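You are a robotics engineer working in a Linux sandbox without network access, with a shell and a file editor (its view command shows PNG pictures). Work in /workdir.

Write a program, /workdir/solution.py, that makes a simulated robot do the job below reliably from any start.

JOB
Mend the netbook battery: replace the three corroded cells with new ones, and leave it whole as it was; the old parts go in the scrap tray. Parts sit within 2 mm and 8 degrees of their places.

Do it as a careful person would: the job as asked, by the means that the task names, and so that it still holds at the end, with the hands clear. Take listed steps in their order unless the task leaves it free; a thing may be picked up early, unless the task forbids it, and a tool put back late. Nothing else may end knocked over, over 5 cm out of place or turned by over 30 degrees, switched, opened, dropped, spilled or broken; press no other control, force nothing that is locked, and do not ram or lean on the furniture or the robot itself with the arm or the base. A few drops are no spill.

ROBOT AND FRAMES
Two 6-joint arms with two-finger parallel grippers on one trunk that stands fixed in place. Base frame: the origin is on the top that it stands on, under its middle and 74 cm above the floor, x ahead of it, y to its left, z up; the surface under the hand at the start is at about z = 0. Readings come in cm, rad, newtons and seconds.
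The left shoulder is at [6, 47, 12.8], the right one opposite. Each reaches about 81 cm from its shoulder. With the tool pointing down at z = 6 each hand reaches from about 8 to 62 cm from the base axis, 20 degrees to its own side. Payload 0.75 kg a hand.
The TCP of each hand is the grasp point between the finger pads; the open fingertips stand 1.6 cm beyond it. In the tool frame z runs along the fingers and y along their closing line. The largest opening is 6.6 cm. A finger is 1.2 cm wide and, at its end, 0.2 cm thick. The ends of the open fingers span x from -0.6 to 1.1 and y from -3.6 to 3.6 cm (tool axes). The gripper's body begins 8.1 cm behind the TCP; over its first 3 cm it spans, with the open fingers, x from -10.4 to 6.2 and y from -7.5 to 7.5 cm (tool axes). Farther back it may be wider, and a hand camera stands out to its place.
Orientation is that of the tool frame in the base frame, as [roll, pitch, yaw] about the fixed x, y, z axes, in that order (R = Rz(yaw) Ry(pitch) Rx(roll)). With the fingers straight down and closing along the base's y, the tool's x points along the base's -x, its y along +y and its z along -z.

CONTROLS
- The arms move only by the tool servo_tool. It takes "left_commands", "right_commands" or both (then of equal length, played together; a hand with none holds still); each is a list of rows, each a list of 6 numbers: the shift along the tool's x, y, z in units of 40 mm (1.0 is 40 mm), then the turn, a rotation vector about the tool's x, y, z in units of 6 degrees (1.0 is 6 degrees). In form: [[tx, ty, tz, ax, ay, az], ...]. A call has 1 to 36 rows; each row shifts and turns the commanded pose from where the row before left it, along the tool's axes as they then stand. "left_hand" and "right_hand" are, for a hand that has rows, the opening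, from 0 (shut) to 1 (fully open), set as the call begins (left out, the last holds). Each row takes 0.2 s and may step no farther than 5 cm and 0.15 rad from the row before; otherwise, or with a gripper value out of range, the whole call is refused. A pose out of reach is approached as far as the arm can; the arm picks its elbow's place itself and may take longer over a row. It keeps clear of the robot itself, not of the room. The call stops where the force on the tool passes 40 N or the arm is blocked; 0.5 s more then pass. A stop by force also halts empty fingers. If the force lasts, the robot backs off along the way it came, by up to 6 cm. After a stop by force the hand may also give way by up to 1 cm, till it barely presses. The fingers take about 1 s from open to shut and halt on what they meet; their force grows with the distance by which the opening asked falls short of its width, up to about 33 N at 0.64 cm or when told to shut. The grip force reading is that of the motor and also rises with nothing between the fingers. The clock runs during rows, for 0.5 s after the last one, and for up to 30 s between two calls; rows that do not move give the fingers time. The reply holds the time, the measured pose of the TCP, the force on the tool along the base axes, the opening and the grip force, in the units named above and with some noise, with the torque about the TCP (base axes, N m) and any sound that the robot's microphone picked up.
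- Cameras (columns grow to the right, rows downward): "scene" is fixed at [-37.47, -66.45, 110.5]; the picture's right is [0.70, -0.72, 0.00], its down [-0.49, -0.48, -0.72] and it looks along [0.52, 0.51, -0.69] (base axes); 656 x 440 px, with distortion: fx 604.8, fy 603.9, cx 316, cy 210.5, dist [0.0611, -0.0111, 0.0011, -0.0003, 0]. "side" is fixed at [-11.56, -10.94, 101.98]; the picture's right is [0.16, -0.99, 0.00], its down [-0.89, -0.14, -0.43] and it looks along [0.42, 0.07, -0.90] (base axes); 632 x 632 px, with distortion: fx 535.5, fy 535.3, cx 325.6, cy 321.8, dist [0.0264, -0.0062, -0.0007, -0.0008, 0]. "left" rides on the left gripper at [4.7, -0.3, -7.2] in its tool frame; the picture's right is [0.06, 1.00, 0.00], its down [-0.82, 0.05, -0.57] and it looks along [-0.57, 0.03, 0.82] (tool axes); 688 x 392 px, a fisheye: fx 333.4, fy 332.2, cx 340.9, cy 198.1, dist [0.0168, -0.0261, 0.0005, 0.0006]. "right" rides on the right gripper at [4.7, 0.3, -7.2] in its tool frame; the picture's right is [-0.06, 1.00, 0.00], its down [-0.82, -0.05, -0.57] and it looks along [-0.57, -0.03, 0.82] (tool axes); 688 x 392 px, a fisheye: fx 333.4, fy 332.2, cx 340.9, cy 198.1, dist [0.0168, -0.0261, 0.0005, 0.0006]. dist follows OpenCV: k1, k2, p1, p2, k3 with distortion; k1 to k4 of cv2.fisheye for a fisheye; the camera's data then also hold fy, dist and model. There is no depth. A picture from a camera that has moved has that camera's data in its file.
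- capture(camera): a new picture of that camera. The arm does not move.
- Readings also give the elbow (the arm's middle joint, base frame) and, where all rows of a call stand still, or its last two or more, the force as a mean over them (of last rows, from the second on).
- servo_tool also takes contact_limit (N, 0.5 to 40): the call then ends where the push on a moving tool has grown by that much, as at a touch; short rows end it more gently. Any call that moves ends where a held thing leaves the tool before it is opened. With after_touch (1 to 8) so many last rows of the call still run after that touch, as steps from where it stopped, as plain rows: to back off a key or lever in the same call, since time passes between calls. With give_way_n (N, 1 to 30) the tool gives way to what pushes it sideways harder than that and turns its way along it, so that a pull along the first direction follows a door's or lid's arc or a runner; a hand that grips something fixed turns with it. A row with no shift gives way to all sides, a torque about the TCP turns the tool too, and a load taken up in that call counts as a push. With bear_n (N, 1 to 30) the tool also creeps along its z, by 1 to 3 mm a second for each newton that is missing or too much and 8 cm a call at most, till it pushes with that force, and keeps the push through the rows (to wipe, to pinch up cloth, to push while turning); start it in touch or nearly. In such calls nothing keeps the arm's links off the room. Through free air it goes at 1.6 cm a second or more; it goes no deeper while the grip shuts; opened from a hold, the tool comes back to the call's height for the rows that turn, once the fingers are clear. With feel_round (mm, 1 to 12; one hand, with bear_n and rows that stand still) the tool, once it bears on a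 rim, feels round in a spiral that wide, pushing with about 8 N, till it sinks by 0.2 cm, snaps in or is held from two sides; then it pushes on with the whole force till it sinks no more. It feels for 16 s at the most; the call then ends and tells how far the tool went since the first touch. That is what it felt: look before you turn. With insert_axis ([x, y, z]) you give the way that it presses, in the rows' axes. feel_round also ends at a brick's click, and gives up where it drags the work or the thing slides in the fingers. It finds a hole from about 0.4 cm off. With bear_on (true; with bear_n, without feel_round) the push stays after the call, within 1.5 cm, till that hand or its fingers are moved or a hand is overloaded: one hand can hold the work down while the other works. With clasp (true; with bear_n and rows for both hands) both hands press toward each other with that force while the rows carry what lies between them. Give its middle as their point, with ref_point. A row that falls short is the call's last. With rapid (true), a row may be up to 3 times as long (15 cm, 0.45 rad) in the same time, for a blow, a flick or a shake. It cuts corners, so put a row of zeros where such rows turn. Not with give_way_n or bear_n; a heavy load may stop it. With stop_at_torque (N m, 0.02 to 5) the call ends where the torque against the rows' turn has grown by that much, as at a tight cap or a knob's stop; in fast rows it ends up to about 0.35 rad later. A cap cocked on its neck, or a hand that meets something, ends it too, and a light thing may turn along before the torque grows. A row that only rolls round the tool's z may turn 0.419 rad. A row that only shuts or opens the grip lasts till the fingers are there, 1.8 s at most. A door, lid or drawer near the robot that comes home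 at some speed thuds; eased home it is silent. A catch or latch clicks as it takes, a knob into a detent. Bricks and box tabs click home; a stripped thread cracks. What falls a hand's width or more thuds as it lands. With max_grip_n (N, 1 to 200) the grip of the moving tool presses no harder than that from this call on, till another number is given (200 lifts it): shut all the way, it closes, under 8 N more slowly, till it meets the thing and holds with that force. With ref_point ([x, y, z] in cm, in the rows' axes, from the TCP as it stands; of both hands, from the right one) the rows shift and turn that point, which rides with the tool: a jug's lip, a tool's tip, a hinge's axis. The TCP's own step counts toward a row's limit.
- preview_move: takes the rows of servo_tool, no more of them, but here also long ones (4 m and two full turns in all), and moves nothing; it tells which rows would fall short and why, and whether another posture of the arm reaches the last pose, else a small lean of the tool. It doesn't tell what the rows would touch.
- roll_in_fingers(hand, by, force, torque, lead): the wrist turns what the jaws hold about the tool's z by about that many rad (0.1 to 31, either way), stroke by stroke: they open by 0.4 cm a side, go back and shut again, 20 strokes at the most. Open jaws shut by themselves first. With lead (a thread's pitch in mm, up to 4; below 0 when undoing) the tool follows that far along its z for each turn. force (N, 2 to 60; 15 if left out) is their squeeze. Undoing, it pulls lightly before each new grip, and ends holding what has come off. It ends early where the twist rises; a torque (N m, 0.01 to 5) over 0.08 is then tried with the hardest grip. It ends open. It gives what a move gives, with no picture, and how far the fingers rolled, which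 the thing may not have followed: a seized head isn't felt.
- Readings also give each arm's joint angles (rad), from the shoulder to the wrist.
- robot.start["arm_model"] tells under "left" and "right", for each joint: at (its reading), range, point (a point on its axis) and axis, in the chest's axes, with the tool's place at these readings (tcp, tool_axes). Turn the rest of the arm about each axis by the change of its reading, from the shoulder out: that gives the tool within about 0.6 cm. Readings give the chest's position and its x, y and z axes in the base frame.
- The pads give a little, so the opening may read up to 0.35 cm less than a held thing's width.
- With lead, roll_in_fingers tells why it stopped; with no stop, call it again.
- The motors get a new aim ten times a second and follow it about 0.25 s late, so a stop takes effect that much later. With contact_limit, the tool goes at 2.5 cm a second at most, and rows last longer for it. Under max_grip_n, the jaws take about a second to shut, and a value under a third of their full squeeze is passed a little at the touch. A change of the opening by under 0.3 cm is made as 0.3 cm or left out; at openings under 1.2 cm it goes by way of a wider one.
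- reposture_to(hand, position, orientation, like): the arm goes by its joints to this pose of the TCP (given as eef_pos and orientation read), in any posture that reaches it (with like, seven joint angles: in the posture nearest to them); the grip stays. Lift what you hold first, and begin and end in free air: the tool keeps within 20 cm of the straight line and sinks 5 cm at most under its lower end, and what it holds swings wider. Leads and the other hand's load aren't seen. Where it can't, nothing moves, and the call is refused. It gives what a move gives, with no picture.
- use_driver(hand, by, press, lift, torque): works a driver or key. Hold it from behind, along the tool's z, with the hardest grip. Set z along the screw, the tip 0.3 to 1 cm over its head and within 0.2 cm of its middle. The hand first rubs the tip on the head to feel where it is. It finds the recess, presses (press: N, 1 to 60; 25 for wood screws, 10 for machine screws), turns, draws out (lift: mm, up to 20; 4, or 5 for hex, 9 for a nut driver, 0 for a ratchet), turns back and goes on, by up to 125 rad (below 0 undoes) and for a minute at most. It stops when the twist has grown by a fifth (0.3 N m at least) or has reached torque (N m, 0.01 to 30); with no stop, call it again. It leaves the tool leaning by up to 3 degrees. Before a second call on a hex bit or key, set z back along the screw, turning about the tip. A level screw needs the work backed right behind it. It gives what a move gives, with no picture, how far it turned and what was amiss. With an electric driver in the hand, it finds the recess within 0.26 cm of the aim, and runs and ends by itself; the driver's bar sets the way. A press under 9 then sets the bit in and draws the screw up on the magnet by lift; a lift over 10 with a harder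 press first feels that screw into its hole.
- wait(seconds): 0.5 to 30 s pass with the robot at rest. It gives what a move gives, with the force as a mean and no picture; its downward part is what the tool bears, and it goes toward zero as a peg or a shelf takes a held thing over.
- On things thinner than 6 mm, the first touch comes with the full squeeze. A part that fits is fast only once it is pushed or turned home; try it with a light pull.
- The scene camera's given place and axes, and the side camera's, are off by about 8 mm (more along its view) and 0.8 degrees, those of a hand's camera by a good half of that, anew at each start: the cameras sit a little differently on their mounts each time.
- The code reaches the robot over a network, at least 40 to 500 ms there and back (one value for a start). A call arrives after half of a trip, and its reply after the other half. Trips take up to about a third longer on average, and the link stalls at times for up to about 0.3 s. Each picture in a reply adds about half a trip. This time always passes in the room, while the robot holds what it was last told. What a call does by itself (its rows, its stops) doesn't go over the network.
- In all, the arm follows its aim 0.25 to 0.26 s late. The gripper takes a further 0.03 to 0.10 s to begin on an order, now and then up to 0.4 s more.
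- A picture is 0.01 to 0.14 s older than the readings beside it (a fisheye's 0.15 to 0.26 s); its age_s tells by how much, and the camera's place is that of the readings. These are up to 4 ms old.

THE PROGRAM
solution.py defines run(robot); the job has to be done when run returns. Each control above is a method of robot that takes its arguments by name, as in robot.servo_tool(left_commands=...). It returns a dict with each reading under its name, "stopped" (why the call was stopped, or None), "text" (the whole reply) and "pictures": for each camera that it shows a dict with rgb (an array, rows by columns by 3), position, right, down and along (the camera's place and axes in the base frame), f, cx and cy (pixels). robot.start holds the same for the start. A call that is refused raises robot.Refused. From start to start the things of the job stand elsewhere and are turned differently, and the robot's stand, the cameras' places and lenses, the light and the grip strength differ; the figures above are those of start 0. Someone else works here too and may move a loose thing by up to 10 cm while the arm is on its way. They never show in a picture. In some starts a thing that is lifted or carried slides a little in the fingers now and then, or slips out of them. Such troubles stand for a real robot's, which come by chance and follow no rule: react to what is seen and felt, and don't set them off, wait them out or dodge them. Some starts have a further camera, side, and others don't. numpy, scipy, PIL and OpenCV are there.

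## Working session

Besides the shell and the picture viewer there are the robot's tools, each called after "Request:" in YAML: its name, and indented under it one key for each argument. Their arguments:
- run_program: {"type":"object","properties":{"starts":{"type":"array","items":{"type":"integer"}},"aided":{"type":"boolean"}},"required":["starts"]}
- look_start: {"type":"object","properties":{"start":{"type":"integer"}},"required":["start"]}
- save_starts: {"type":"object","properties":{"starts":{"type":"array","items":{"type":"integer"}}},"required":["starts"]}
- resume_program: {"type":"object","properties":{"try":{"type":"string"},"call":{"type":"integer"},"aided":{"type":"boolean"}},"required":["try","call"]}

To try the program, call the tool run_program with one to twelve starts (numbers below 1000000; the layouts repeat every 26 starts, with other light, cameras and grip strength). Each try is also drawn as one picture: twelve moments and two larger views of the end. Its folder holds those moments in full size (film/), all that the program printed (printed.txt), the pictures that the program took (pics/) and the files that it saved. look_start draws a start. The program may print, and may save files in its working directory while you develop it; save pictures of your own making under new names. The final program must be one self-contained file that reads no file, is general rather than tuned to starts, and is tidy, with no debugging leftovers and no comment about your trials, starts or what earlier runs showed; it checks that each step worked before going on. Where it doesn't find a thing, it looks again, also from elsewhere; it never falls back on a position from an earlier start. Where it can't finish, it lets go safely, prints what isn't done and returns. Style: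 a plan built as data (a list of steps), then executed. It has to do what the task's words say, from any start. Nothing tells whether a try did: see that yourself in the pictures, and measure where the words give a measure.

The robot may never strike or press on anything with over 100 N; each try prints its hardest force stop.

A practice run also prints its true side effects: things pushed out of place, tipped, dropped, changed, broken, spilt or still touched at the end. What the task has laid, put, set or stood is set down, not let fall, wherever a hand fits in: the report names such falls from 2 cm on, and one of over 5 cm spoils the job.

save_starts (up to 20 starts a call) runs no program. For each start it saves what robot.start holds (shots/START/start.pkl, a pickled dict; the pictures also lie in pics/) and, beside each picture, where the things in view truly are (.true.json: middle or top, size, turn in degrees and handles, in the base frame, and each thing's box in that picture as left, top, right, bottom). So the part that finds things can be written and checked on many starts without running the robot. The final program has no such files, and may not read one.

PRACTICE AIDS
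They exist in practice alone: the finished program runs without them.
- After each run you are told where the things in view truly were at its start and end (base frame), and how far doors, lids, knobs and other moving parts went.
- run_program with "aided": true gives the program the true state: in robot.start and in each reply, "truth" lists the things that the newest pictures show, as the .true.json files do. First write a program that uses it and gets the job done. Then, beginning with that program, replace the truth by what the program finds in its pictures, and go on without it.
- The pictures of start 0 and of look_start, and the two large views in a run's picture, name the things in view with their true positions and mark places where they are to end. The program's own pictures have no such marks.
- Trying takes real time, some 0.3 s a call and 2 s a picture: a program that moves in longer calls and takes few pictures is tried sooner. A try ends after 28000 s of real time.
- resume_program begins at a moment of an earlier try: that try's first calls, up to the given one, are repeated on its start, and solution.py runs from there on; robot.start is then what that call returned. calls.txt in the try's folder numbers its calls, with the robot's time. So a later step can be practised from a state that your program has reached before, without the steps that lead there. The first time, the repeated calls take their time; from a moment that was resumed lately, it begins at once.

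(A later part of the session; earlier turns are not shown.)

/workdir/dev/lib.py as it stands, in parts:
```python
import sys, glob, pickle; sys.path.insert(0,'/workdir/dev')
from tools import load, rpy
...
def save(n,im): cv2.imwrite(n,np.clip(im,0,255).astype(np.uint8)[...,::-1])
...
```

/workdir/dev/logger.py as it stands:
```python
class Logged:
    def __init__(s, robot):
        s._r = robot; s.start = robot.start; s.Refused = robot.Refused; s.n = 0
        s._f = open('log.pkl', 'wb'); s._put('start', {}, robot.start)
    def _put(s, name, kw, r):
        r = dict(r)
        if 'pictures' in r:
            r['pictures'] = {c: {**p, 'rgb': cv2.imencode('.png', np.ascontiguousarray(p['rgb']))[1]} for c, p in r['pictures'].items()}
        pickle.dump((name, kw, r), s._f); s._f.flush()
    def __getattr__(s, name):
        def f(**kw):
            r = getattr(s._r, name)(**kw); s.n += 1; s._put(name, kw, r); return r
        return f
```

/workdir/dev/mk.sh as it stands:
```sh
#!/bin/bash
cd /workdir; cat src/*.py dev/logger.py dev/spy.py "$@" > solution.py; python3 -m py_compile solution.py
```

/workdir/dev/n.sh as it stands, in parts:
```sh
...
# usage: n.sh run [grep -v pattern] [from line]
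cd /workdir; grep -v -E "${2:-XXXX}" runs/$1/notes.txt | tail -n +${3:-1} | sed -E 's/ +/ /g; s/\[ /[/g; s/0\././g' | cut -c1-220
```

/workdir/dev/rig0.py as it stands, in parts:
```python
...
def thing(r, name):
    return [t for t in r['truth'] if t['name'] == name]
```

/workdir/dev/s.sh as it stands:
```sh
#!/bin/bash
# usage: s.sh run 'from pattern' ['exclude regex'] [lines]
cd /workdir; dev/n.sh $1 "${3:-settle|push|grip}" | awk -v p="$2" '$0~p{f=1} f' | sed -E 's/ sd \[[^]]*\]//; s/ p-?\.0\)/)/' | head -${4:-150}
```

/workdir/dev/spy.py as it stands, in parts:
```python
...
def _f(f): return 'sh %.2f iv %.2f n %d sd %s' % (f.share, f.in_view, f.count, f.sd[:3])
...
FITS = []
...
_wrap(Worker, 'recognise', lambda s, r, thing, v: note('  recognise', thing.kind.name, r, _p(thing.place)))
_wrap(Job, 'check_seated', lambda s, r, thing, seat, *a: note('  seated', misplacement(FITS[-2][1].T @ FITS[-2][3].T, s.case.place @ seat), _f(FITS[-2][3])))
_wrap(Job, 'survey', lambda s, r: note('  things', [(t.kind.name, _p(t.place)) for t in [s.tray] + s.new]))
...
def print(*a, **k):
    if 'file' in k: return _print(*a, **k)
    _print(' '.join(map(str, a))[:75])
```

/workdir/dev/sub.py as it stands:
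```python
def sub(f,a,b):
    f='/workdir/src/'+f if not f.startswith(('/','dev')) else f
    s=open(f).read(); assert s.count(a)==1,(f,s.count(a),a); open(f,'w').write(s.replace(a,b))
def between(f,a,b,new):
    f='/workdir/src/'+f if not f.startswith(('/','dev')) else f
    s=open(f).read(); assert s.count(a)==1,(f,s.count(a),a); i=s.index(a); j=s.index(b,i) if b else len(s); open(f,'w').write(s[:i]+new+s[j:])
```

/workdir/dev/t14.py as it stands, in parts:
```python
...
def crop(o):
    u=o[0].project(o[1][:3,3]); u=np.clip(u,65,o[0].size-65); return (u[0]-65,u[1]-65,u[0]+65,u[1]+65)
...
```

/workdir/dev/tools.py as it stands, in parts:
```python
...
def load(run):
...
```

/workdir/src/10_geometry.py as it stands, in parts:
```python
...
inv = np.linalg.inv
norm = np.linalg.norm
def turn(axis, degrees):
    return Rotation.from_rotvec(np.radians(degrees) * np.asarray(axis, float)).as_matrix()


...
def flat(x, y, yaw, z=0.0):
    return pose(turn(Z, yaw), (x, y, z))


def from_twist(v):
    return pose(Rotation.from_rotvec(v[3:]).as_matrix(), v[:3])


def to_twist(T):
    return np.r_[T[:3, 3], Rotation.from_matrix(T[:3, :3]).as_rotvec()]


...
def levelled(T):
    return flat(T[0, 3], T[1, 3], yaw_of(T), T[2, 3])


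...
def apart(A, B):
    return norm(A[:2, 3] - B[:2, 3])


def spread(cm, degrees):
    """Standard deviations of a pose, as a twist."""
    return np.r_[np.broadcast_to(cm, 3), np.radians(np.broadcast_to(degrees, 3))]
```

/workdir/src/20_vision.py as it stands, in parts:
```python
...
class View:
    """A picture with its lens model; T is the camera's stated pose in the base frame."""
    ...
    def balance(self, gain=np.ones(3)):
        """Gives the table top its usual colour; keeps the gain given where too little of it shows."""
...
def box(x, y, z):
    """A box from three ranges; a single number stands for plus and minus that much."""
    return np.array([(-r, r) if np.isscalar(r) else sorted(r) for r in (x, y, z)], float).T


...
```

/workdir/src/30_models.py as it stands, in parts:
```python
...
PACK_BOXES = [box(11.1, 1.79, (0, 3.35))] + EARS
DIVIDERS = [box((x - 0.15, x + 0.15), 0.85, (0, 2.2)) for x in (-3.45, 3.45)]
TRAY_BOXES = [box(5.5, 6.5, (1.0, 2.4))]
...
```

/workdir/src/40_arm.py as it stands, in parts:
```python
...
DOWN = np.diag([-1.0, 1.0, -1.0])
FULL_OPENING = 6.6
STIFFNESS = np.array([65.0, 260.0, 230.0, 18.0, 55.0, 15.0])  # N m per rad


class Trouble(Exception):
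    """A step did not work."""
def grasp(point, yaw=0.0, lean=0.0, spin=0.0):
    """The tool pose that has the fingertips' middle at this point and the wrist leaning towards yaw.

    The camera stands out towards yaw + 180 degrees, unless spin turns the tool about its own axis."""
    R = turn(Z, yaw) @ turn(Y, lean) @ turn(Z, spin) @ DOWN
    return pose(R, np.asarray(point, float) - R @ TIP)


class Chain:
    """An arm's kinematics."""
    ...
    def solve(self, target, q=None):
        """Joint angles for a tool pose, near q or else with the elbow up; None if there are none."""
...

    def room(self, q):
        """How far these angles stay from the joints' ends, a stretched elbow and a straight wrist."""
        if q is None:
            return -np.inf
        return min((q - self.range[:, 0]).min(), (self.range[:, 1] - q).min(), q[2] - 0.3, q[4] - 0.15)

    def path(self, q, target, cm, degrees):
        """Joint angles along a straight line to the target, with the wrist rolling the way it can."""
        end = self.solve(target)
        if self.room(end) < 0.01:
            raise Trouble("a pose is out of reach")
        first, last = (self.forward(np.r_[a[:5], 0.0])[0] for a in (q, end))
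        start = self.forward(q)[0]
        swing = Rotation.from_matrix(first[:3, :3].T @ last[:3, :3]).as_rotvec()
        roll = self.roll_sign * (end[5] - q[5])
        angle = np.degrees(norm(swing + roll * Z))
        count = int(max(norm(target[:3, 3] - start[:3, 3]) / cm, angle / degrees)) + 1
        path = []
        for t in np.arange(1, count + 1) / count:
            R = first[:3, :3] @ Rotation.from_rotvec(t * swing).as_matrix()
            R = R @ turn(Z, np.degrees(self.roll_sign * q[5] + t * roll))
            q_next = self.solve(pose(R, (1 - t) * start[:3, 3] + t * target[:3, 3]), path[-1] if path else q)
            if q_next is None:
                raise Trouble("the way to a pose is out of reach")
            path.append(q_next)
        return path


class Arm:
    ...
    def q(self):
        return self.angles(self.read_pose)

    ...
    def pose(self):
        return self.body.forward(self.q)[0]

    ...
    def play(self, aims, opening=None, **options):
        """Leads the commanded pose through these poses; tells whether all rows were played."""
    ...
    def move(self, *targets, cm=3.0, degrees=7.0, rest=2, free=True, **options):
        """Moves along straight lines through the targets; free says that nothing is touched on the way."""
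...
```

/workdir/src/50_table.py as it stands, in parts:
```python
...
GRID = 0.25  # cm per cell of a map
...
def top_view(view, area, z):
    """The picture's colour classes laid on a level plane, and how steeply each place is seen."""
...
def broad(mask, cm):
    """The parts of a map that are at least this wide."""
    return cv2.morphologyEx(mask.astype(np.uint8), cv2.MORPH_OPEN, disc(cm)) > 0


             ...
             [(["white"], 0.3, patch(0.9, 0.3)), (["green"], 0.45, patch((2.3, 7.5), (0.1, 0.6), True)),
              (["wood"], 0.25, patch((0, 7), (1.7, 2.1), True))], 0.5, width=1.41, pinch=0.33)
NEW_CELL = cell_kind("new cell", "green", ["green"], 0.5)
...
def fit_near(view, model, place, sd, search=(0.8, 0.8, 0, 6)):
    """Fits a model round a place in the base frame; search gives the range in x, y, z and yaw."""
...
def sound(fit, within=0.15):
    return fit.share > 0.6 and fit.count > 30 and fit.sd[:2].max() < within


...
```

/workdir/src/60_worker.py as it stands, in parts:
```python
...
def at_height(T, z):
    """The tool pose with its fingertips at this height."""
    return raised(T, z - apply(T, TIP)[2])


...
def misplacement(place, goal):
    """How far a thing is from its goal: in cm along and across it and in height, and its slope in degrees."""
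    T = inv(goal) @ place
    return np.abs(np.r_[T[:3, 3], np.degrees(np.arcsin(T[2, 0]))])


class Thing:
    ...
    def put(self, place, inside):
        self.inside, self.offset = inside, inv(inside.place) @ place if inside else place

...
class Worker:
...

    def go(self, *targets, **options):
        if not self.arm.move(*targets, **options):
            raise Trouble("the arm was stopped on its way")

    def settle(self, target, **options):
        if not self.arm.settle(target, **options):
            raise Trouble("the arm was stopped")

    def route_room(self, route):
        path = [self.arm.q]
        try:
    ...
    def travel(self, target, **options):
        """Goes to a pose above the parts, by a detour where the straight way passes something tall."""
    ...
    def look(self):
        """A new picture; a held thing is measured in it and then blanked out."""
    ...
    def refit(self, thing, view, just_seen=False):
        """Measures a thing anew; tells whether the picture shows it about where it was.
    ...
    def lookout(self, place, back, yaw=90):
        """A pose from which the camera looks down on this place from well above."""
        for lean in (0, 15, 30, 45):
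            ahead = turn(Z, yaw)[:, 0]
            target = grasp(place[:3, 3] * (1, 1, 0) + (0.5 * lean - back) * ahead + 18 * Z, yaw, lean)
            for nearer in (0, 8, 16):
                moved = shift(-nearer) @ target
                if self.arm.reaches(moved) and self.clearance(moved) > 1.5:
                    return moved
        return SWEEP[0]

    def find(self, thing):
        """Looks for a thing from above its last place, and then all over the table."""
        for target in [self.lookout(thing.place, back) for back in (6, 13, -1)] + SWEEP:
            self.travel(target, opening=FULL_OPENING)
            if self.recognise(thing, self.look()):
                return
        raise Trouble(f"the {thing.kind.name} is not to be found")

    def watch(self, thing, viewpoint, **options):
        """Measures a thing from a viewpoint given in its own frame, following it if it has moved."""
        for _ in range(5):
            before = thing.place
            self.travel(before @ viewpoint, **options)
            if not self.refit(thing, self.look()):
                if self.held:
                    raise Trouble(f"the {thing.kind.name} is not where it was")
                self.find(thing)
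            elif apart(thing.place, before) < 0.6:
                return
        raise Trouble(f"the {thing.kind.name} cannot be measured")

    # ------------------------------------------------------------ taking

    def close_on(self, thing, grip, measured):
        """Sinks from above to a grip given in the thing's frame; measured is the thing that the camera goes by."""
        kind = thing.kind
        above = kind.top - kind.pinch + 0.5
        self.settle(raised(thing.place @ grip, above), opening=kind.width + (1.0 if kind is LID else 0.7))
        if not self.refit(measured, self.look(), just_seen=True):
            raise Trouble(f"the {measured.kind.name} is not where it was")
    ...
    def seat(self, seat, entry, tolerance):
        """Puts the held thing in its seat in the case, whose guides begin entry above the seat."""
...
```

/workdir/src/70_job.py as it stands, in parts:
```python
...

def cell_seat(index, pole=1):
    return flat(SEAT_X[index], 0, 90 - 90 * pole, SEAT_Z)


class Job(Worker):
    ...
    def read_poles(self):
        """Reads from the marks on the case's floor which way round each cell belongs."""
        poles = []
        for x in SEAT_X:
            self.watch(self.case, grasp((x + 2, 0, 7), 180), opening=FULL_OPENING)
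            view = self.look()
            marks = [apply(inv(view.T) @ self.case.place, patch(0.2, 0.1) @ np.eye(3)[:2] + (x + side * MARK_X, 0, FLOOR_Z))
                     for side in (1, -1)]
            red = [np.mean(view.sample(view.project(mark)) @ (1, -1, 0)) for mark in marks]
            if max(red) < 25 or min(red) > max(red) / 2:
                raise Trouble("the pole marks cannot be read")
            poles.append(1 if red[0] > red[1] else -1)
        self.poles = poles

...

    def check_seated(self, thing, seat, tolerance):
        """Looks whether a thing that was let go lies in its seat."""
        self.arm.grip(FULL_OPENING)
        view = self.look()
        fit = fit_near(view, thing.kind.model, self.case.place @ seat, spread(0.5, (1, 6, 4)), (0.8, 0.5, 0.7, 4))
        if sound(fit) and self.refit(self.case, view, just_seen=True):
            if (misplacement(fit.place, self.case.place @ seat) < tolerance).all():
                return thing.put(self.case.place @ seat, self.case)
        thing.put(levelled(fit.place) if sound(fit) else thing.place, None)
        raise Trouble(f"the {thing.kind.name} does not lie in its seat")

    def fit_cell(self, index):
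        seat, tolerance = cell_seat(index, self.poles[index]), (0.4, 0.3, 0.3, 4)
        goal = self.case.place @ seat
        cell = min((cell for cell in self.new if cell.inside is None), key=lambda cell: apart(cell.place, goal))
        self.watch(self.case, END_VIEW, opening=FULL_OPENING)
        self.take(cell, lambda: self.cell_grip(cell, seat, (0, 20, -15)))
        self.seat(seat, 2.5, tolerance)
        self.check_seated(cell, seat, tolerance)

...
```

Request:
run_program:
  starts: [0]
  aided: true

```text
start 0: the program crashed; ended at 466 s after 293 calls; force stops 0; side effects: none; picture: runs/022_start0/film.png
truly, at the start (base frame, cm): green cell middle [36.2, 26.8, 0.9], turned 53.0 degrees; green cell middle [17.1, 20.0, 0.9], turned -59.0 degrees; green cell middle [17.7, 31.1, 0.9], turned -153.0 degrees; battery lid middle [25.6, 18.0, 2.2], turned -90.0 degrees; scrap tray top [25.5, -5.8, 0.4], turned -118.0 degrees; cell rest middle [27.6, 41.5, 0.7], turned -90.0 degrees; battery case middle [25.6, 18.0, 1.4], turned -90.0 degrees; battery leaflet middle [56.0, 8.8, 13.3], turned -94.0 degrees
truly, at the end (base frame, cm): protection board middle [17.1, 5.5, 0.5], turned -109.0 degrees; green cell middle [24.8, 17.3, 1.2], turned -90.0 degrees; green cell middle [24.8, 10.3, 1.2], turned -90.0 degrees; green cell middle [17.7, 31.1, 0.9], turned -153.0 degrees; battery lid middle [37.2, 12.2, 1.3], turned -109.0 degrees; corroded cell middle [26.1, -6.3, 1.3], turned -118.0 degrees; corroded cell middle [28.6, -7.9, 1.3], turned -119.0 degrees; corroded cell middle [22.6, -4.5, 1.3], turned -118.0 degrees; scrap tray top [25.5, -5.8, 0.4], turned -118.0 degrees; cell rest middle [27.6, 41.5, 0.7], turned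 -90.0 degrees; battery case middle [24.8, 17.2, 1.4], turned -90.0 degrees; scrap tray middle [25.5, -5.8, 1.2], turned -118.0 degrees; battery leaflet middle [56.0, 8.8, 13.3], turned -94.0 degrees
lift the board out: the fingers missed the board
lay new cell 1 in, red end to plus: the new cell does not lie in its seat
lay new cell 1 in, red end to plus: the fingers do not get down beside the 
lay new cell 3 in, red end to plus: the arm was stopped on its way
Traceback (most recent call last):
  File "solution.py", line 1580, in attempt
    action(job, *arguments)
    ~~~~~~^^^^^^^^^^^^^^^^^
  File "solution.py", line 1656, in act
    try: action(job, *a)
         ~~~~~~^^^^^^^^^
  File "solution.py", line 1492, in fit_cell
    self.take(cell, lambda: self.cell_grip(cell, seat, (0, 20, -15)))
    ~~~~~~~~~^^^^^^^^^^^^^^^^^^^^^^^^^^^^^^^^^^^^^^^^^^^^^^^^^^^^^^^^
  File "solution.py", line 1173, in take
    self.watch(measured, viewpoint, opening=thing.kind.width + 3)
    ~~~~~~~~~~^^^^^^^^^^^^^^^^^^^^^^^^^^^^^^^^^^^^^^^^^^^^^^^^^^^
  File "solution.py", line 1130, in watch
    self.travel(before @ viewpoint, **options)
    ~~~~~~~~~~~^^^^^^^^^^^^^^^^^^^^^^^^^^^^^^^
  File "solution.py", line 1043, in travel
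    self.go(*best, cm=2.2 if self.held else 3.0, **options)
    ~~~~~~~^^^^^^^^^^^^^^^^^^^^^^^^^^^^^^^^^^^^^^^^^^^^^^^^
  File "solution.py", line 1014, in go
    raise Trouble("the arm was stopped on its way")
<run_path>.Trouble: the arm was stopped on its way

During handling of the above exception, another exception occurred:

Traceback (most recent call last):
  File "solution.py", line 1665, in run
    _run(_rob)
    ~~~~^^^^^^
  File "solution.py", line 1591, in run
    if not attempt(job, *step):
           ~~~~~~~^^^^^^^^^^^^
  File "solution.py", line 1659, in attempt
    return _attempt(job, title, act, *a)
  File "solution.py", line 1584, in attempt
    job.recover()
    ~~~~~~~~~~~^^
  File "solution.py", line 1555, in recover
    self.rise()
    ~~~~~~~~~^^
  File "solution.py", line 1054, in rise
    self.go(target, cm=0.8)
    ~~~~~~~^^^^^^^^^^^^^^^^
  File "solution.py", line 1014, in go
    raise Trouble("the arm was stopped on its way")
<run_path>.Trouble: the arm was stopped on its way
```

```bash
cd /workdir; sed -i 's|s/0\\././g|s/\\b0\\././g|' dev/n.sh; cat dev/n.sh; dev/s.sh 022_start0 'STEP lift the board' 'XXX' 22; echo ...; dev/s.sh 022_start0 'lay new cell 1' 'XXX' 110
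```

```text
#!/bin/bash
# usage: n.sh run [grep -v pattern] [from line]
cd /workdir; grep -v -E "${2:-XXXX}" runs/$1/notes.txt | tail -n +${3:-1} | sed -E 's/ +/ /g; s/\[ /[/g; s/\b0\././g' | cut -c1-220
[67] STEP lift the board out t 123
[69] refit case OK (26.11 18.24 -.04 y-88.5 p0.0) sh 1.00 iv .90 n 169 d [.2 -.1 -.04 -. -.07 .43]
[71] refit case OK (26.11 18.19 .03 y-88.6 p0.0) sh .91 iv .61 n 105 d [.05 -.01 .06 .01 .01 -.04]
[73] settle l z 3.56 [-. -. .13 .01]
[74] refit case OK (26.12 18.19 .06 y-88.6 p0.0) sh .97 iv .47 n 81 d [-. .01 .03 -. -. .02]
[75] settle l z 3.39 [-.02 .03 .07 -.23]
[77] grip (0,) 1.68
[77] TROUBLE the fingers missed the board ['lift_board_out:1395', 'take:1176', 'close_on:1157']
[78] grip (2.05,) 2.08
[79] STEP lift the board out t 140
[81] refit case OK (25.98 18.23 -.03 y-88.3 p0.0) sh .99 iv .85 n 170 d [-.04 -.13 -.08 .01 -.09 .22]
[83] refit case OK (25.98 18.22 .00 y-88.4 p0.0) sh .91 iv .62 n 106 d [. -.01 .03 -. -.01 -.05]
[85] settle l z 3.53 [.05 .11 -.01 .26]
[86] refit case OK (25.97 18.22 .04 y-88.3 p0.0) sh .98 iv .48 n 83 d [. -. .03 -.01 -.09 .03]
[87] settle l z 3.37 [.03 .01 -.11 -.04]
[89] grip (0,) 1.28
[91] hold board w 1.28 sh .97 iv .62 n 130 d [. -.02 .07 -.2 .14 -.12]
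[93] hold board w 1.28 sh .97 iv .62 n 130 d [. .01 . -.07 -.34 -.12]
[96] hold board w 1.28 sh 1.00 iv .62 n 132 d [-.01 -. -. -.06 .5 .15]
[96] lower True (18.00 6.00 .00 y-108.5 p0.0) [.16 .01 .04 .05]
[97] grip (1.96,) 1.98
[99] refit board OK (17.90 5.85 .04 y-108.1 p0.0) sh 1.00 iv .85 n 180 d [.05 -.13 .02 .02 -.02 .07]
...
[180] STEP lay new cell 1 in, red end to plus t 281
[182] refit case OK (25.60 18.30 -.01 y-88.7 p0.0) sh .96 iv .90 n 266 d [-.08 -.01 -.1 .02 -.11 . ]
[185] refit new cell OK (17.61 20.38 .76 y-58.4 p0.0) sh 1.00 iv 1.00 n 104 d [.06 .01 -.13 . -.03 .1 ]
[187] settle l z 2.16 [-.08 .02 -.09 -.56]
[188] refit new cell OK (17.58 20.39 .80 y-58.4 p0.0) sh 1.00 iv 1.00 n 104 d [-.03 -.02 .04 . -.01 -.04]
[189] settle l z 2.00 [-.04 -.1 .1 -.6 ]
[191] grip (0,) 1.68
[193] hold new cell w 1.68 sh .94 iv .74 n 75 d [.02 -.02 .09 . -2.96 .09]
[196] hold new cell w 1.68 sh .93 iv .74 n 74 d [-. . -.02 -. .96 .08]
[196] refit case OK (25.67 18.26 -.02 y-88.9 p0.0) sh .96 iv .26 n 80 d [.04 .07 -. .01 .01 -.19]
[199] settle l z 3.74 [-.09 .08 -.03 -.27]
[200] hold new cell w 1.68 sh .97 iv .73 n 74 d [-.01 -. .09 . -1.47 -.14]
[200] refit case OK (25.60 18.27 .06 y-88.8 p0.0) sh .98 iv .24 n 69 d [-.01 -.07 .08 -. . .12]
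[202] settle l z 3.53 [.02 -.01 -.03 -.66]
[212] lineup [-.06 .21 -.48 .29 1.01 -.05]
[213] sink dz -.08 [. .04 .39 -.71 .45 -.1 ] [-2.2 2.8 2.5]
[215] hold new cell w 1.68 sh .97 iv .74 n 75 d [-. . . -. .28 -.06]
[215] lower True (25.75 11.37 1.24 y-88.8 p0.0) [.1 .11 .31 .41]
[216] grip (2.05,) 2.08
[218] grip (6.6,) 6.6
[219] refit case FAIL (25.60 18.27 .06 y-88.8 p0.0) sh .55 iv .74 n 169 d [.11 -.03 -.06 -.02 -.05 -.1 ]
[219] TROUBLE the new cell does not lie in its seat ['fit_cell:1494', 'new:1619', 'check_seated:1485']
[219] STEP lay new cell 1 in, red end to plus t 353
[221] refit case OK (25.58 18.09 .02 y-88.8 p0.0) sh .66 iv .94 n 209 d [.18 -.03 -.04 .01 -.11 -.06]
[223] refit new cell FAIL (25.64 11.17 1.18 y-88.7 p0.0) sh .36 iv 1.00 n 80 d [-.11 .02 .01 . -.01 -.06]
[225] recognise new cell True (25.64 11.31 .90 y-88.7 p0.0)
[227] refit new cell OK (25.65 11.32 .94 y-88.9 p0.0) sh .90 iv 1.00 n 95 d [-.01 .01 .04 . -. -.22]
[230] settle l z 2.34 [-.12 -.02 -.02 -.3 ]
[231] refit new cell OK (25.63 11.33 .99 y-89.1 p0.0) sh .72 iv 1.00 n 77 d [-.01 -.02 .04 . -.01 -.19]
[233] settle l z 2.19 [.02 .03 -.04 -.02]
[234] TROUBLE the fingers do not get down beside the new cell ['fit_cell:1492', 'take:1176', 'close_on:1155']
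[235] STEP lay new cell 1 in, red end to plus t 375
[237] refit case OK (25.58 18.10 -.01 y-88.8 p0.0) sh .66 iv .90 n 208 d [-.01 . -.03 .01 -.07 .02]
[239] refit new cell OK (25.65 11.30 .99 y-89.0 p0.0) sh .67 iv 1.00 n 87 d [.02 .02 . . -.02 .1 ]
[240] settle l z 2.39 [-.01 -.02 .14 .02]
[241] refit new cell OK (25.62 11.33 1.04 y-89.1 p0.0) sh .67 iv 1.00 n 77 d [-.03 -.03 .05 . -.05 -.08]
[242] settle l z 2.24 [-.05 -.1 .06 -.17]
[244] grip (0,) 1.68
[246] hold new cell w 1.68 sh .73 iv .78 n 64 d [.15 -.01 .09 . -1.73 -.4 ]
[248] hold new cell w 1.68 sh .80 iv .78 n 68 d [-.03 . -.08 -. .45 .24]
[248] refit case OK (25.52 18.09 -.01 y-89.3 p0.0) sh .97 iv .30 n 90 d [.01 -.06 . .01 -.01 -.49]
[250] settle l z 4.09 [.04 -.08 -.03 . ]
[251] hold new cell w 1.68 sh .80 iv .78 n 67 d [.03 -. .07 . -.33 -.3 ]
[251] refit case OK (25.51 18.10 .02 y-89.3 p0.0) sh .98 iv .47 n 131 d [-.01 -.01 .04 . -.1 .06]
[252] settle l z 3.86 [.02 -.13 .03 -.08]
[254] lineup [-.06 .13 -.54 .23 .72 -.2 ]
[255] sink dz .03 [-.1 .09 .27 -.5 .51 -.18] [-4.5 8.5 .7]
[257] hold new cell w 1.68 sh .64 iv .76 n 56 d [.01 .01 .03 -. -.33 -.11]
[257] lower True (25.60 11.20 1.20 y-89.3 p0.0) [.11 .03 .16 .36]
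[258] grip (2.05,) 2.08
[260] grip (6.6,) 6.55
[261] refit case OK (25.52 18.08 -.03 y-89.3 p0.0) sh .74 iv .81 n 175 d [.02 .01 -.05 -.01 -.31 -.03]
[261] seated [.15 .01 .05 2.17] sh .67 iv 1.00 n 91
[261] STEP lay new cell 2 in, red end to plus t 409
[263] refit case OK (25.52 17.95 -.04 y-89.3 p0.0) sh .95 iv .92 n 208 d [.13 -. -.01 -.01 -.11 . ]
[265] refit new cell OK (36.64 27.29 .73 y54.3 p0.0) sh .69 iv 1.00 n 93 d [-.08 .01 -.15 . -.05 .1 ]
[267] settle l z 2.13 [-. -.11 .01 -.09]
[268] refit new cell OK (36.61 27.32 .73 y54.2 p0.0) sh .83 iv 1.00 n 93 d [.01 .04 . . -.12 -.1 ]
[269] settle l z 1.93 [-.09 -.02 .1 -.28]
[271] grip (0,) 1.68
[273] hold new cell w 1.68 sh .89 iv .75 n 72 d [.19 -.01 .13 -. -1.51 -.07]
[275] hold new cell w 1.68 sh .89 iv .75 n 74 d [.01 . .01 -. -.17 .07]
[275] refit case OK (25.53 17.91 .01 y-89.3 p0.0) sh 1.00 iv .31 n 90 d [.03 .01 .05 . .02 -.01]
[277] settle l z 3.64 [.07 -.08 .04 .15]
[278] hold new cell w 1.68 sh .88 iv .75 n 69 d [.01 -. .02 -. .13 -.17]
[278] refit case OK (25.54 17.91 .03 y-89.3 p0.0) sh .95 iv .28 n 68 d [. .01 .02 . -.05 .02]
[281] settle l z 3.45 [-.03 -.03 .03 -.14]
[282] lineup [-.1 .16 -.64 .37 .88 -.03]
[283] sink dz .01 [-.1 .14 .29 -.51 .43 -.11] [-2.9 5.2 2.1]
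[285] hold new cell w 1.68 sh .64 iv .73 n 58 d [.02 .01 .03 -. -.61 -.24]
[285] lower True (25.54 17.91 1.21 y-89.3 p0.0) [.1 .05 .3 .8 ]
[286] grip (2.05,) 2.08
[288] grip (6.6,) 6.6
[289] refit case OK (25.48 17.88 -.02 y-89.3 p0.0) sh .91 iv .67 n 130 d [.04 -.05 -.05 . -.36 -.01]
[289] seated [.04 .07 .02 2.6 ] sh .67 iv 1.00 n 92
[289] STEP lay new cell 3 in, red end to plus t 458
[291] refit case OK (25.49 17.74 -.01 y-89.3 p0.0) sh .99 iv .86 n 188 d [.13 .01 . .01 -.11 .03]
[292] STOP left stopped in row 11 (left hand): the arm was blocked (upper arm on something outside); the commanded pose is now the measured one []
[292] TROUBLE the arm was stopped on its way ['fit_cell:1492', 'take:1173', 'watch:1130', 'travel:1043', 'go:1014']
[293] STOP left stopped in row 3 (left hand): the arm was blocked (upper arm on something outside); the commanded pose is now the measured one []
```

```bash
cd /workdir; python3 - <<'E'
import sys; sys.path.insert(0,'dev')
from tools import load
L=load('runs/022_start0')
for i in (290,292,293):
    n,kw,r=L[i]
    print(i,r.get('left_eef_pos'), r.get('left_orientation'), r.get('left_joint angles'), r.get('left_elbow'), r.get('left_contact_force'))
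import numpy as np
E=np.array([r['left_elbow'] for n,kw,r in L if 'left_elbow' in r]); print(E.min(0),E.max(0))
print(L[0][2]['arm_model']['left'])
E
python3 dev/rp.py 022_start0 219,221,261,289 1 100,0,588,392 2; ls runs/022_start0/film
```

```text
290 [24.37, 8.51, 10.31] [3.109, -0.025, -1.541] [1.107, 0.281, 0.0, 1.62, 0.044, 1.232, 2.691] [12.29, 34.4, 40.01] [-5.6, 10.8, -2.0]
292 [17.65, 30.94, 7.52] [-3.117, -0.042, -2.623] [0.897, -0.405, 0.0, 2.51, 0.054, 1.021, 1.386] [1.99, 51.99, 42.68] [-2.2, 3.6, -4.0]
293 [17.71, 30.84, 7.49] [-3.11, -0.044, -2.618] [0.897, -0.405, 0.0, 2.512, 0.058, 1.012, 1.391] [1.99, 51.99, 42.68] [-3.0, 1.8, 0.8]
[-2.07 24.5  29.39] [19.51 51.99 43.41]
{'at': [0.31294, -0.16842, 0.0, 1.62159, -0.00087, 1.701, 0.31311], 'range': [[-3.05433, 3.05433], [-1.81514, 1.22173], [0.0, 0.0], [0.03491, 3.10669], [-3.05433, 3.05433], [-1.8326, 2.19911], [-3.05433, 3.05433]], 'point': [[6.0, 47.0, -4.8], [6.0, 47.0, 0.0], [6.0, 47.0, 0.0], [6.8, 46.74, 30.58], [25.7, 40.63, 32.92], [35.15, 37.57, 34.1], [35.02, 37.62, 23.62]], 'axis': [[0.0, 0.0, -1.0], [0.3079, 0.9514, 0.0], [0.0, 0.0, 0.0], [0.3079, 0.9514, 0.0], [-0.9449, 0.3058, -0.1173], [0.3078, 0.9515, 0.0008], [0.0117, -0.0046, 0.9999]], 'slides': [False, False, False, False, False, False, False], 'tcp': [34.92, 37.66, 14.12], 'tool_axes': [[-0.9999, -0.0011, 0.0109], [-0.0011, 1.0, 0.0047], [-0.0109, 0.0046, -0.9999]]}
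lift the board out: the fingers missed the board
lay new cell 1 in, red end to plus: the new cell does not lie in its seat
lay new cell 1 in, red end to plus: the fingers do not get down beside the 
log ends
00_0s.png
01_24s.png
02_55s.png
03_82s.png
04_104s.png
05_134s.png
06_157s.png
07_200s.png
08_250s.png
09_316s.png
10_390s.png
11_466s.png
```

View /workdir/view/a.png

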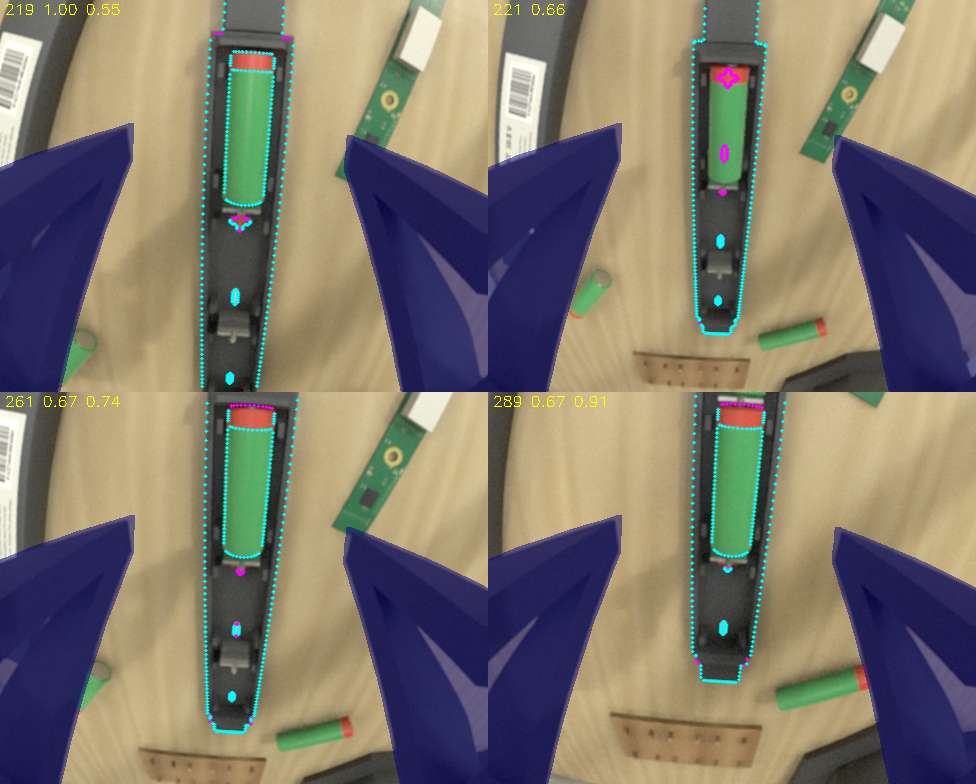

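```bash
cd /workdir; python3 -c "
from PIL import Image
im=Image.open('runs/022_start0/film.png'); print(im.size)
a=Image.open('runs/022_start0/film/11_466s.png'); print(a.size)
w,h=im.size
im.crop((0,int(h*0.6),w,h)).save('view/a.png')
"; ls shots | head -50 | tr '\n' ' '
```

```text
(1280, 1000)
(640, 400)
0 1 10 11 12 13 14 15 16 17 18 19 2 20 21 22 23 24 25 3 4 5 6 7 8 9 
```

View /workdir/view/a.png

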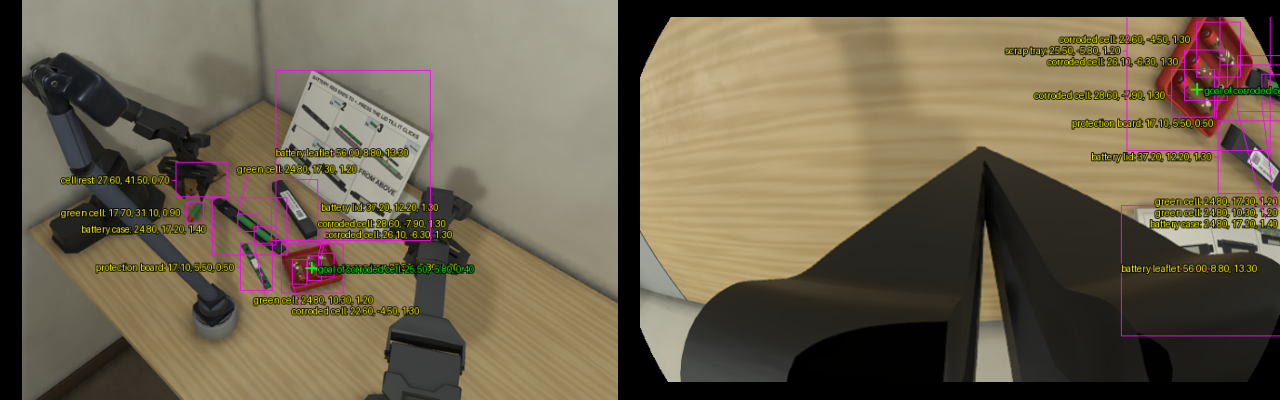

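```bash
cd /workdir; cat > dev/t.py <<'E'
from lib import *
import json
for s in range(26):
    st=pickle.load(open(f'shots/{s}/start.pkl','rb'))
    out=[]
    for cam in ('scene','side'):
        if cam not in st['pictures']: continue
        v=View(st['pictures'][cam]); v.balance()
        area=np.array([[10.,30.],[60.,75.]])
        lay,steep=top_view(v,area,0.0)
        wood=broad(lay[...,0]>0.6,1.0)
        ys=[(area[0,1]+GRID*np.flatnonzero(wood[i]).max()) if wood[i].any() else 0 for i in range(0,len(wood),4)]
        out.append(np.round(np.percentile(ys,[60,90]),1))
    tr=json.load(open(glob.glob(f'shots/{s}/pics/*scene.true.json')[0]))
    T=[]
    for f in glob.glob(f'shots/{s}/pics/*.true.json'):
        d=json.load(open(f)); d=d if isinstance(d,list) else d.get('things',d)
        T+= [t for t in d]
    cells={tuple(t['centre'][:2]):t['yaw'] for t in T if t['name']=='green cell'}
    print(s,out,st['arm_model']['left']['point'][1],[(c,round(float(norm(np.array(c)-(6,47))))) for c in cells])
E
python3 dev/t.py 2>&1 | sed 's/array//g' | cut -c1-200
```

```text
0 [([59.2, 59.5]), ([64.7, 69.6])] [6.0, 47.0, 0.0] [((36.2, 26.8), 36), ((17.1, 20.0), 29), ((17.7, 31.1), 20)]
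1 [([61. , 61.4]), ([58.8, 65.5])] [6.0, 47.0, 0.0] [((25.7, 35.4), 23), ((27.4, 20.0), 34), ((11.5, 28.5), 19)]
2 [([71.5, 74.8]), ([68.5, 74.8])] [6.0, 47.0, 0.0] [((37.5, 20.9), 41), ((18.3, 18.5), 31), ((22.1, 26.7), 26)]
3 [([65.8, 66. ]), ([58.7, 69.3])] [6.0, 47.0, 0.0] [((46.9, 29.2), 45), ((41.7, 18.3), 46), ((45.9, 39.7), 41)]
4 [([74.8, 74.8]), ([67. , 74.8])] [6.0, 47.0, 0.0] [((45.8, 49.3), 40), ((40.0, 17.9), 45), ((23.1, 29.2), 25)]
5 [([60.5, 69.3]), ([58. , 61.6])] [6.0, 47.0, 0.0] [((37.9, 22.6), 40), ((24.4, 5.8), 45), ((10.1, 23.6), 24)]
6 [([50.9, 61.8]), ([52.4, 54.1])] [6.0, 47.0, 0.0] [((38.3, 28.7), 37), ((19.1, 25.5), 25), ((9.6, 32.4), 15)]
7 [([59.5, 73.4]), ([62. , 65.8])] [6.0, 47.0, 0.0] [((12.6, 25.7), 22), ((20.4, 14.0), 36), ((38.7, 4.5), 54)]
8 [([63. , 63.3]), ([64., 64.])] [6.0, 47.0, 0.0] [((40.1, 11.7), 49), ((41.1, 49.7), 35), ((38.5, 35.3), 35)]
9 [([71.5, 71.8]), ([59. , 74.8])] [6.0, 47.0, 0.0] [((37.9, 21.8), 41), ((34.0, 53.6), 29), ((21.2, 45.8), 15)]
10 [([58.2, 58.2]), ([59.8, 59.8])] [6.0, 47.0, 0.0] [((49.5, 22.7), 50), ((46.9, 33.1), 43), ((42.6, 49.9), 37)]
11 [([59. , 69.1]), ([62. , 63.2])] [6.0, 47.0, 0.0] [((46.9, 15.6), 52), ((22.9, 22.3), 30), ((58.6, 43.3), 53)]
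12 [([72. , 74.8]), ([63.9, 74.8])] [6.0, 47.0, 0.0] [((44.4, 34.6), 40), ((43.5, 15.3), 49), ((39.5, 49.8), 34)]
13 [([60. , 60.2]), ([59.2, 59.3])] [6.0, 47.0, 0.0] [((22.1, 45.5), 16), ((21.8, 29.6), 24), ((50.0, 34.1), 46)]
14 [([68.3, 74.8]), ([66.7, 71.5])] [6.0, 47.0, 0.0] [((23.7, 37.1), 20), ((46.3, 10.9), 54), ((42.6, 24.9), 43)]
15 [([60.4, 74.8]), ([68. , 69.5])] [6.0, 47.0, 0.0] [((18.5, 8.5), 40), ((26.7, 33.0), 25), ((18.5, 32.3), 19)]
16 [([74.8, 74.8]), ([74.8, 74.8])] [6.0, 47.0, 0.0] [((33.4, 24.2), 36), ((4.5, 27.1), 20), ((40.5, 44.1), 35)]
17 [([72.6, 73. ]), ([68.8, 74.8])] [6.0, 47.0, 0.0] [((46.4, 22.9), 47), ((19.9, 31.9), 21), ((44.7, 35.2), 40)]
18 [([62. , 67.8]), ([62.8, 74.8])] [6.0, 47.0, 0.0] [((6.7, 31.2), 16), ((38.4, 44.6), 32), ((13.0, 22.8), 25)]
19 [([65.8, 73. ]), ([66.5, 67. ])] [6.0, 47.0, 0.0] [((37.3, 42.1), 32), ((11.5, 34.3), 14), ((34.9, 22.1), 38)]
20 [([59.4, 74.8]), ([58. , 62.8])] [6.0, 47.0, 0.0] [((43.4, 28.4), 42), ((23.8, 32.4), 23), ((22.6, 17.0), 34)]
21 [([64.2, 73.1]), ([55. , 58.8])] [6.0, 47.0, 0.0] [((10.7, 31.2), 16), ((12.9, 20.6), 27), ((37.7, 26.2), 38)]
22 [([74.8, 74.8]), ([62.6, 64.5])] [6.0, 47.0, 0.0] [((45.6, 36.5), 41), ((20.6, 41.4), 16), ((39.6, 12.2), 48)]
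23 [([74.6, 74.8]), ([58.2, 67.3])] [6.0, 47.0, 0.0] [((48.9, 52.4), 43), ((43.7, 19.2), 47), ((27.6, 11.2), 42)]
24 [([59.2, 68.8]), ([59. , 63.2])] [6.0, 47.0, 0.0] [((38.3, 26.4), 38), ((15.1, 23.7), 25), ((39.9, 15.3), 46)]
25 [([60.2, 74.8]), ([59.8, 59.8])] [6.0, 47.0, 0.0] [((14.2, 33.2), 16), ((39.2, 19.0), 43), ((39.4, 31.7), 37)]
```

```bash
cd /workdir; cat > dev/e.py <<'E'
import sys; sys.path.insert(0,'/workdir/dev')
from sub import *
between('40_arm.py','    def room(self','    def path(self','''    def room(self, q):
        """How far these angles stay from the joints' ends, a stretched elbow, a straight wrist and the side wall."""
        if q is None:
            return -np.inf
        swing = UPPER_ARM * np.sin(q[1]) * np.sin(self.axes[0, 2] * q[0])
        return min((q - self.range[:, 0]).min(), (self.range[:, 1] - q).min(), q[2] - 0.3, q[4] - 0.15,
                   (WALL_GAP - swing) / 8)

''')
sub('40_arm.py','''FULL_OPENING = 6.6
''','''FULL_OPENING = 6.6
UPPER_ARM, WALL_GAP = 30.0, 7.8  # its length, and how far its top may swing out to the left of the shoulder
''')
E
python3 dev/e.py; cat > dev/t.py <<'E'
from lib import *
import json
for s in range(26):
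    st=pickle.load(open(f'shots/{s}/start.pkl','rb'))
    T=[]
    for f in glob.glob(f'shots/{s}/pics/*.true.json'):
        d=json.load(open(f)); d=d if isinstance(d,list) else d.get('things',d)
        T+= [t for t in d]
    cells={tuple(t['centre'][:2]):t['yaw'] for t in T if t['name']=='green cell'}
    ch=Chain(st['arm_model']['left'],np.array(st['chest position']))
    for c,yw in cells.items():
        if norm(np.array(c)-(6,47))>24: continue
        P=flat(*c,yw,0.9); res=[]
        for lean in (0,10,20,30,-10,-20,-30,-40):
            best=-9
            for yaw in (0,180):
                for sl in (0,-17,17):
                    g=P@pose(turn(X,sl))@grasp((0,0,-.46),yaw,lean)
                    r=min(ch.room(ch.solve(t)) for t in (g,at_height(g,5)))
                    best=max(best,r)
            res.append(best)
        print(s,c,yw,np.round(res,2))
E
python3 dev/t.py
```

```text
0 (17.7, 31.1) -153.0 [0.55 0.68 0.74 0.77 0.65 0.74 0.76 0.72]
1 (25.7, 35.4) -139.0 [0.8  0.84 0.86 0.79 0.83 0.86 0.78 0.71]
1 (11.5, 28.5) 61.0 [0.34 0.59 0.79 0.76 0.52 0.71 0.6  0.52]
5 (10.1, 23.6) 30.0 [0.84 0.88 0.85 0.81 0.87 0.84 0.77 0.72]
6 (9.6, 32.4) -112.0 [-0.17  0.09  0.46  0.72  0.02  0.36  0.52  0.45]
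7 (12.6, 25.7) 161.0 [0.68 0.83 0.83 0.84 0.81 0.78 0.68 0.6 ]
9 (21.2, 45.8) -92.0 [0.54 0.55 0.57 0.59 0.55 0.56 0.58 0.61]
13 (22.1, 45.5) 42.0 [0.54 0.61 0.68 0.74 0.59 0.66 0.6  0.51]
13 (21.8, 29.6) -31.0 [0.57 0.83 0.88 0.78 0.49 0.42 0.37 0.34]
14 (23.7, 37.1) -159.0 [0.64 0.75 0.82 0.78 0.74 0.75 0.64 0.56]
15 (18.5, 32.3) -161.0 [0.5  0.68 0.76 0.8  0.63 0.75 0.76 0.65]
16 (4.5, 27.1) -2.0 [0.49 0.57 0.72 0.74 0.54 0.68 0.74 0.76]
17 (19.9, 31.9) 137.0 [0.43 0.66 0.8  0.79 0.37 0.31 0.27 0.24]
18 (6.7, 31.2) 105.0 [-0.4   0.01  0.48  0.74 -0.09  0.37  0.36  0.31]
19 (11.5, 34.3) -135.0 [-0.13 -0.02  0.22  0.56 -0.06  0.15  0.47  0.59]
20 (23.8, 32.4) 176.0 [0.71 0.84 0.83 0.86 0.71 0.61 0.53 0.48]
21 (10.7, 31.2) 0.0 [0.08 0.27 0.54 0.69 0.22 0.47 0.68 0.64]
22 (20.6, 41.4) -119.0 [0.56 0.57 0.6  0.63 0.57 0.59 0.62 0.65]
25 (14.2, 33.2) 59.0 [0.17 0.29 0.53 0.71 0.25 0.46 0.69 0.58]
```

```bash
cd /workdir; cat > dev/e.py <<'E'
import sys; sys.path.insert(0,'/workdir/dev')
from sub import *
sub('50_table.py','width=1.41, pinch=0.33','width=1.41, pinch=0.48')
sub('30_models.py','DIVIDERS = [box((x - 0.15, x + 0.15), 0.85, (0, 2.2)) for x in (-3.45, 3.45)]',
 'DIVIDERS = [box((x - 0.25, x + 0.25), 0.85, (0, 2.85)) for x in (-3.45, 3.45)]')
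between('60_worker.py','    def go(self','    def settle(self','''    def go(self, *targets, **options):
        """Moves through the targets; where the arm is stopped, it backs off."""
        start = self.arm.pose
        if not self.arm.move(*targets, **options):
            here = self.arm.pose
            back = to_twist(inv(here) @ start)
            self.arm.play([here @ from_twist(back * min(1.0, 4 / norm(back[:3])))])
            raise Trouble("the arm was stopped on its way")

''')
sub('60_worker.py','for lean in (0, 15, 30, 45):','for lean in (0, 15, -15, 30, 45):')
between('60_worker.py','    def watch(self','    # ------------------------------------------------------------ taking','''    def watch(self, thing, viewpoint, **options):
        """Measures a thing from a viewpoint given in its own frame, following it if it has moved; returns the view."""
        for _ in range(5):
            before = thing.place
            self.travel(before @ viewpoint, **options)
            view = self.look()
            if not self.refit(thing, view):
                if self.held:
                    raise Trouble(f"the {thing.kind.name} is not where it was")
                self.find(thing)
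            elif apart(thing.place, before) < 0.6:
                return view
        raise Trouble(f"the {thing.kind.name} cannot be measured")

''')
sub('70_job.py','''            self.watch(self.case, grasp((x + 2, 0, 7), 180), opening=FULL_OPENING)
            view = self.look()
''','''            view = self.watch(self.case, seat_view(x), opening=FULL_OPENING)
''')
sub('70_job.py','''def cell_seat(''','''def seat_view(x):
    return grasp((x + 2, 0, 7), 180)


def cell_seat(''')
between('70_job.py','    def check_seated(self','    def fit_cell(self','''    def check_seated(self, thing, seat, tolerance):
        """Looks whether a thing that was let go lies in its seat."""
        thing.put(self.case.place @ seat, self.case)
        view = self.watch(self.case, seat_view(seat[0, 3]), opening=FULL_OPENING)
        fit = fit_near(view, thing.kind.model, thing.place, spread(0.5, (1, 6, 4)), (0.8, 0.5, 0.7, 4))
        if not (sound(fit) and (misplacement(fit.place, thing.place) < tolerance).all()):
            thing.put(levelled(fit.place) if sound(fit) else thing.place, None)
            raise Trouble(f"the {thing.kind.name} does not lie in its seat")

''')
sub('70_job.py','(0, 20, -15)','(0, 20, -15, 28, -28)')
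sub('../dev/spy.py','misplacement(FITS[-2][1].T @ FITS[-2][3].T, s.case.place @ seat), _f(FITS[-2][3])','misplacement(FITS[-1][1].T @ FITS[-1][3].T, s.case.place @ seat), _f(FITS[-1][3])')
E
python3 dev/e.py; dev/mk.sh
```

```text
(no output)
```

Request:
run_program:
  starts: [0]
  aided: true

```text
start 0: the program ran to its end; ended at 59 s after 32 calls; force stops 0; side effects: none; picture: runs/023_start0/film.png
truly, at the start (base frame, cm): green cell middle [36.2, 26.8, 0.9], turned 53.0 degrees; green cell middle [17.1, 20.0, 0.9], turned -59.0 degrees; green cell middle [17.7, 31.1, 0.9], turned -153.0 degrees; battery lid middle [25.6, 18.0, 2.2], turned -90.0 degrees; scrap tray top [25.5, -5.8, 0.4], turned -118.0 degrees; cell rest middle [27.6, 41.5, 0.7], turned -90.0 degrees; battery case middle [25.6, 18.0, 1.4], turned -90.0 degrees; battery leaflet middle [56.0, 8.8, 13.3], turned -94.0 degrees
truly, at the end (base frame, cm): green cell middle [36.2, 26.8, 0.9], turned 53.0 degrees; green cell middle [17.1, 20.0, 0.9], turned -59.0 degrees; green cell middle [17.7, 31.1, 0.9], turned -153.0 degrees; battery lid middle [25.6, 18.0, 2.2], turned -90.0 degrees; scrap tray top [25.5, -5.8, 0.4], turned -118.0 degrees; battery case middle [25.6, 18.0, 1.4], turned -90.0 degrees; cell rest middle [27.6, 41.5, 0.7], turned -90.0 degrees; scrap tray middle [25.5, -5.8, 1.2], turned -118.0 degrees; battery leaflet middle [56.0, 8.8, 13.3], turned -94.0 degrees
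take the lid off: the battery is out of the right hand's reach
take the lid off: the battery is out of the right hand's reach
take the lid off: the battery is out of the right hand's reach
Not done: take the lid off; lift the board out; put corroded cell 1 in the
```

```bash
cd /workdir; cat > dev/e.py <<'E'
import sys; sys.path.insert(0,'/workdir/dev')
from sub import *
sub('40_arm.py','swing = UPPER_ARM * np.sin(q[1]) * np.sin(self.axes[0, 2] * q[0])','swing = UPPER_ARM * np.sin(q[1]) * np.sin(self.axes[0, 2] * q[0]) * np.sign(self.shoulder[1])')
sub('40_arm.py','how far its top may swing out to the left of the shoulder','how far its top may swing out beside the shoulder')
E
python3 dev/e.py; dev/mk.sh
```

```text
(no output)
```

Request:
run_program:
  starts: [0]
  aided: true

```text
start 0: the program ran to its end; ended at 741 s after 488 calls; force stops 8, the hardest at 42 N; side effects: none; picture: runs/024_start0/film.png
truly, at the start (base frame, cm): green cell middle [36.2, 26.8, 0.9], turned 53.0 degrees; green cell middle [17.1, 20.0, 0.9], turned -59.0 degrees; green cell middle [17.7, 31.1, 0.9], turned -153.0 degrees; battery lid middle [25.6, 18.0, 2.2], turned -90.0 degrees; scrap tray top [25.5, -5.8, 0.4], turned -118.0 degrees; cell rest middle [27.6, 41.5, 0.7], turned -90.0 degrees; battery case middle [25.6, 18.0, 1.4], turned -90.0 degrees; battery leaflet middle [56.0, 8.8, 13.3], turned -94.0 degrees
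truly, at the end (base frame, cm): green cell middle [24.8, 18.0, 1.1], turned -89.0 degrees; green cell middle [24.8, 11.1, 1.2], turned -89.0 degrees; green cell middle [24.7, 24.9, 1.2], turned -89.0 degrees; battery lid middle [24.8, 18.0, 2.2], turned -89.0 degrees; corroded cell middle [26.1, -6.5, 1.3], turned -118.0 degrees; corroded cell middle [28.7, -7.7, 1.3], turned -118.0 degrees; corroded cell middle [22.6, -4.5, 1.3], turned -119.0 degrees; scrap tray top [25.5, -5.9, 0.4], turned -118.0 degrees; battery case middle [24.8, 18.0, 1.4], turned -89.0 degrees; cell rest middle [27.6, 41.5, 0.7], turned -90.0 degrees; scrap tray middle [25.5, -5.9, 1.2], turned -118.0 degrees; battery leaflet middle [56.0, 8.8, 13.3], turned -94.0 degrees
lay new cell 1 in, red end to plus: the case is not where it was
press the lid till it clicks: the lid does not click
press the lid till it clicks: the lid does not click
press the lid till it clicks: the lid does not click
Not done: press the lid till it clicks; take the hands away
```

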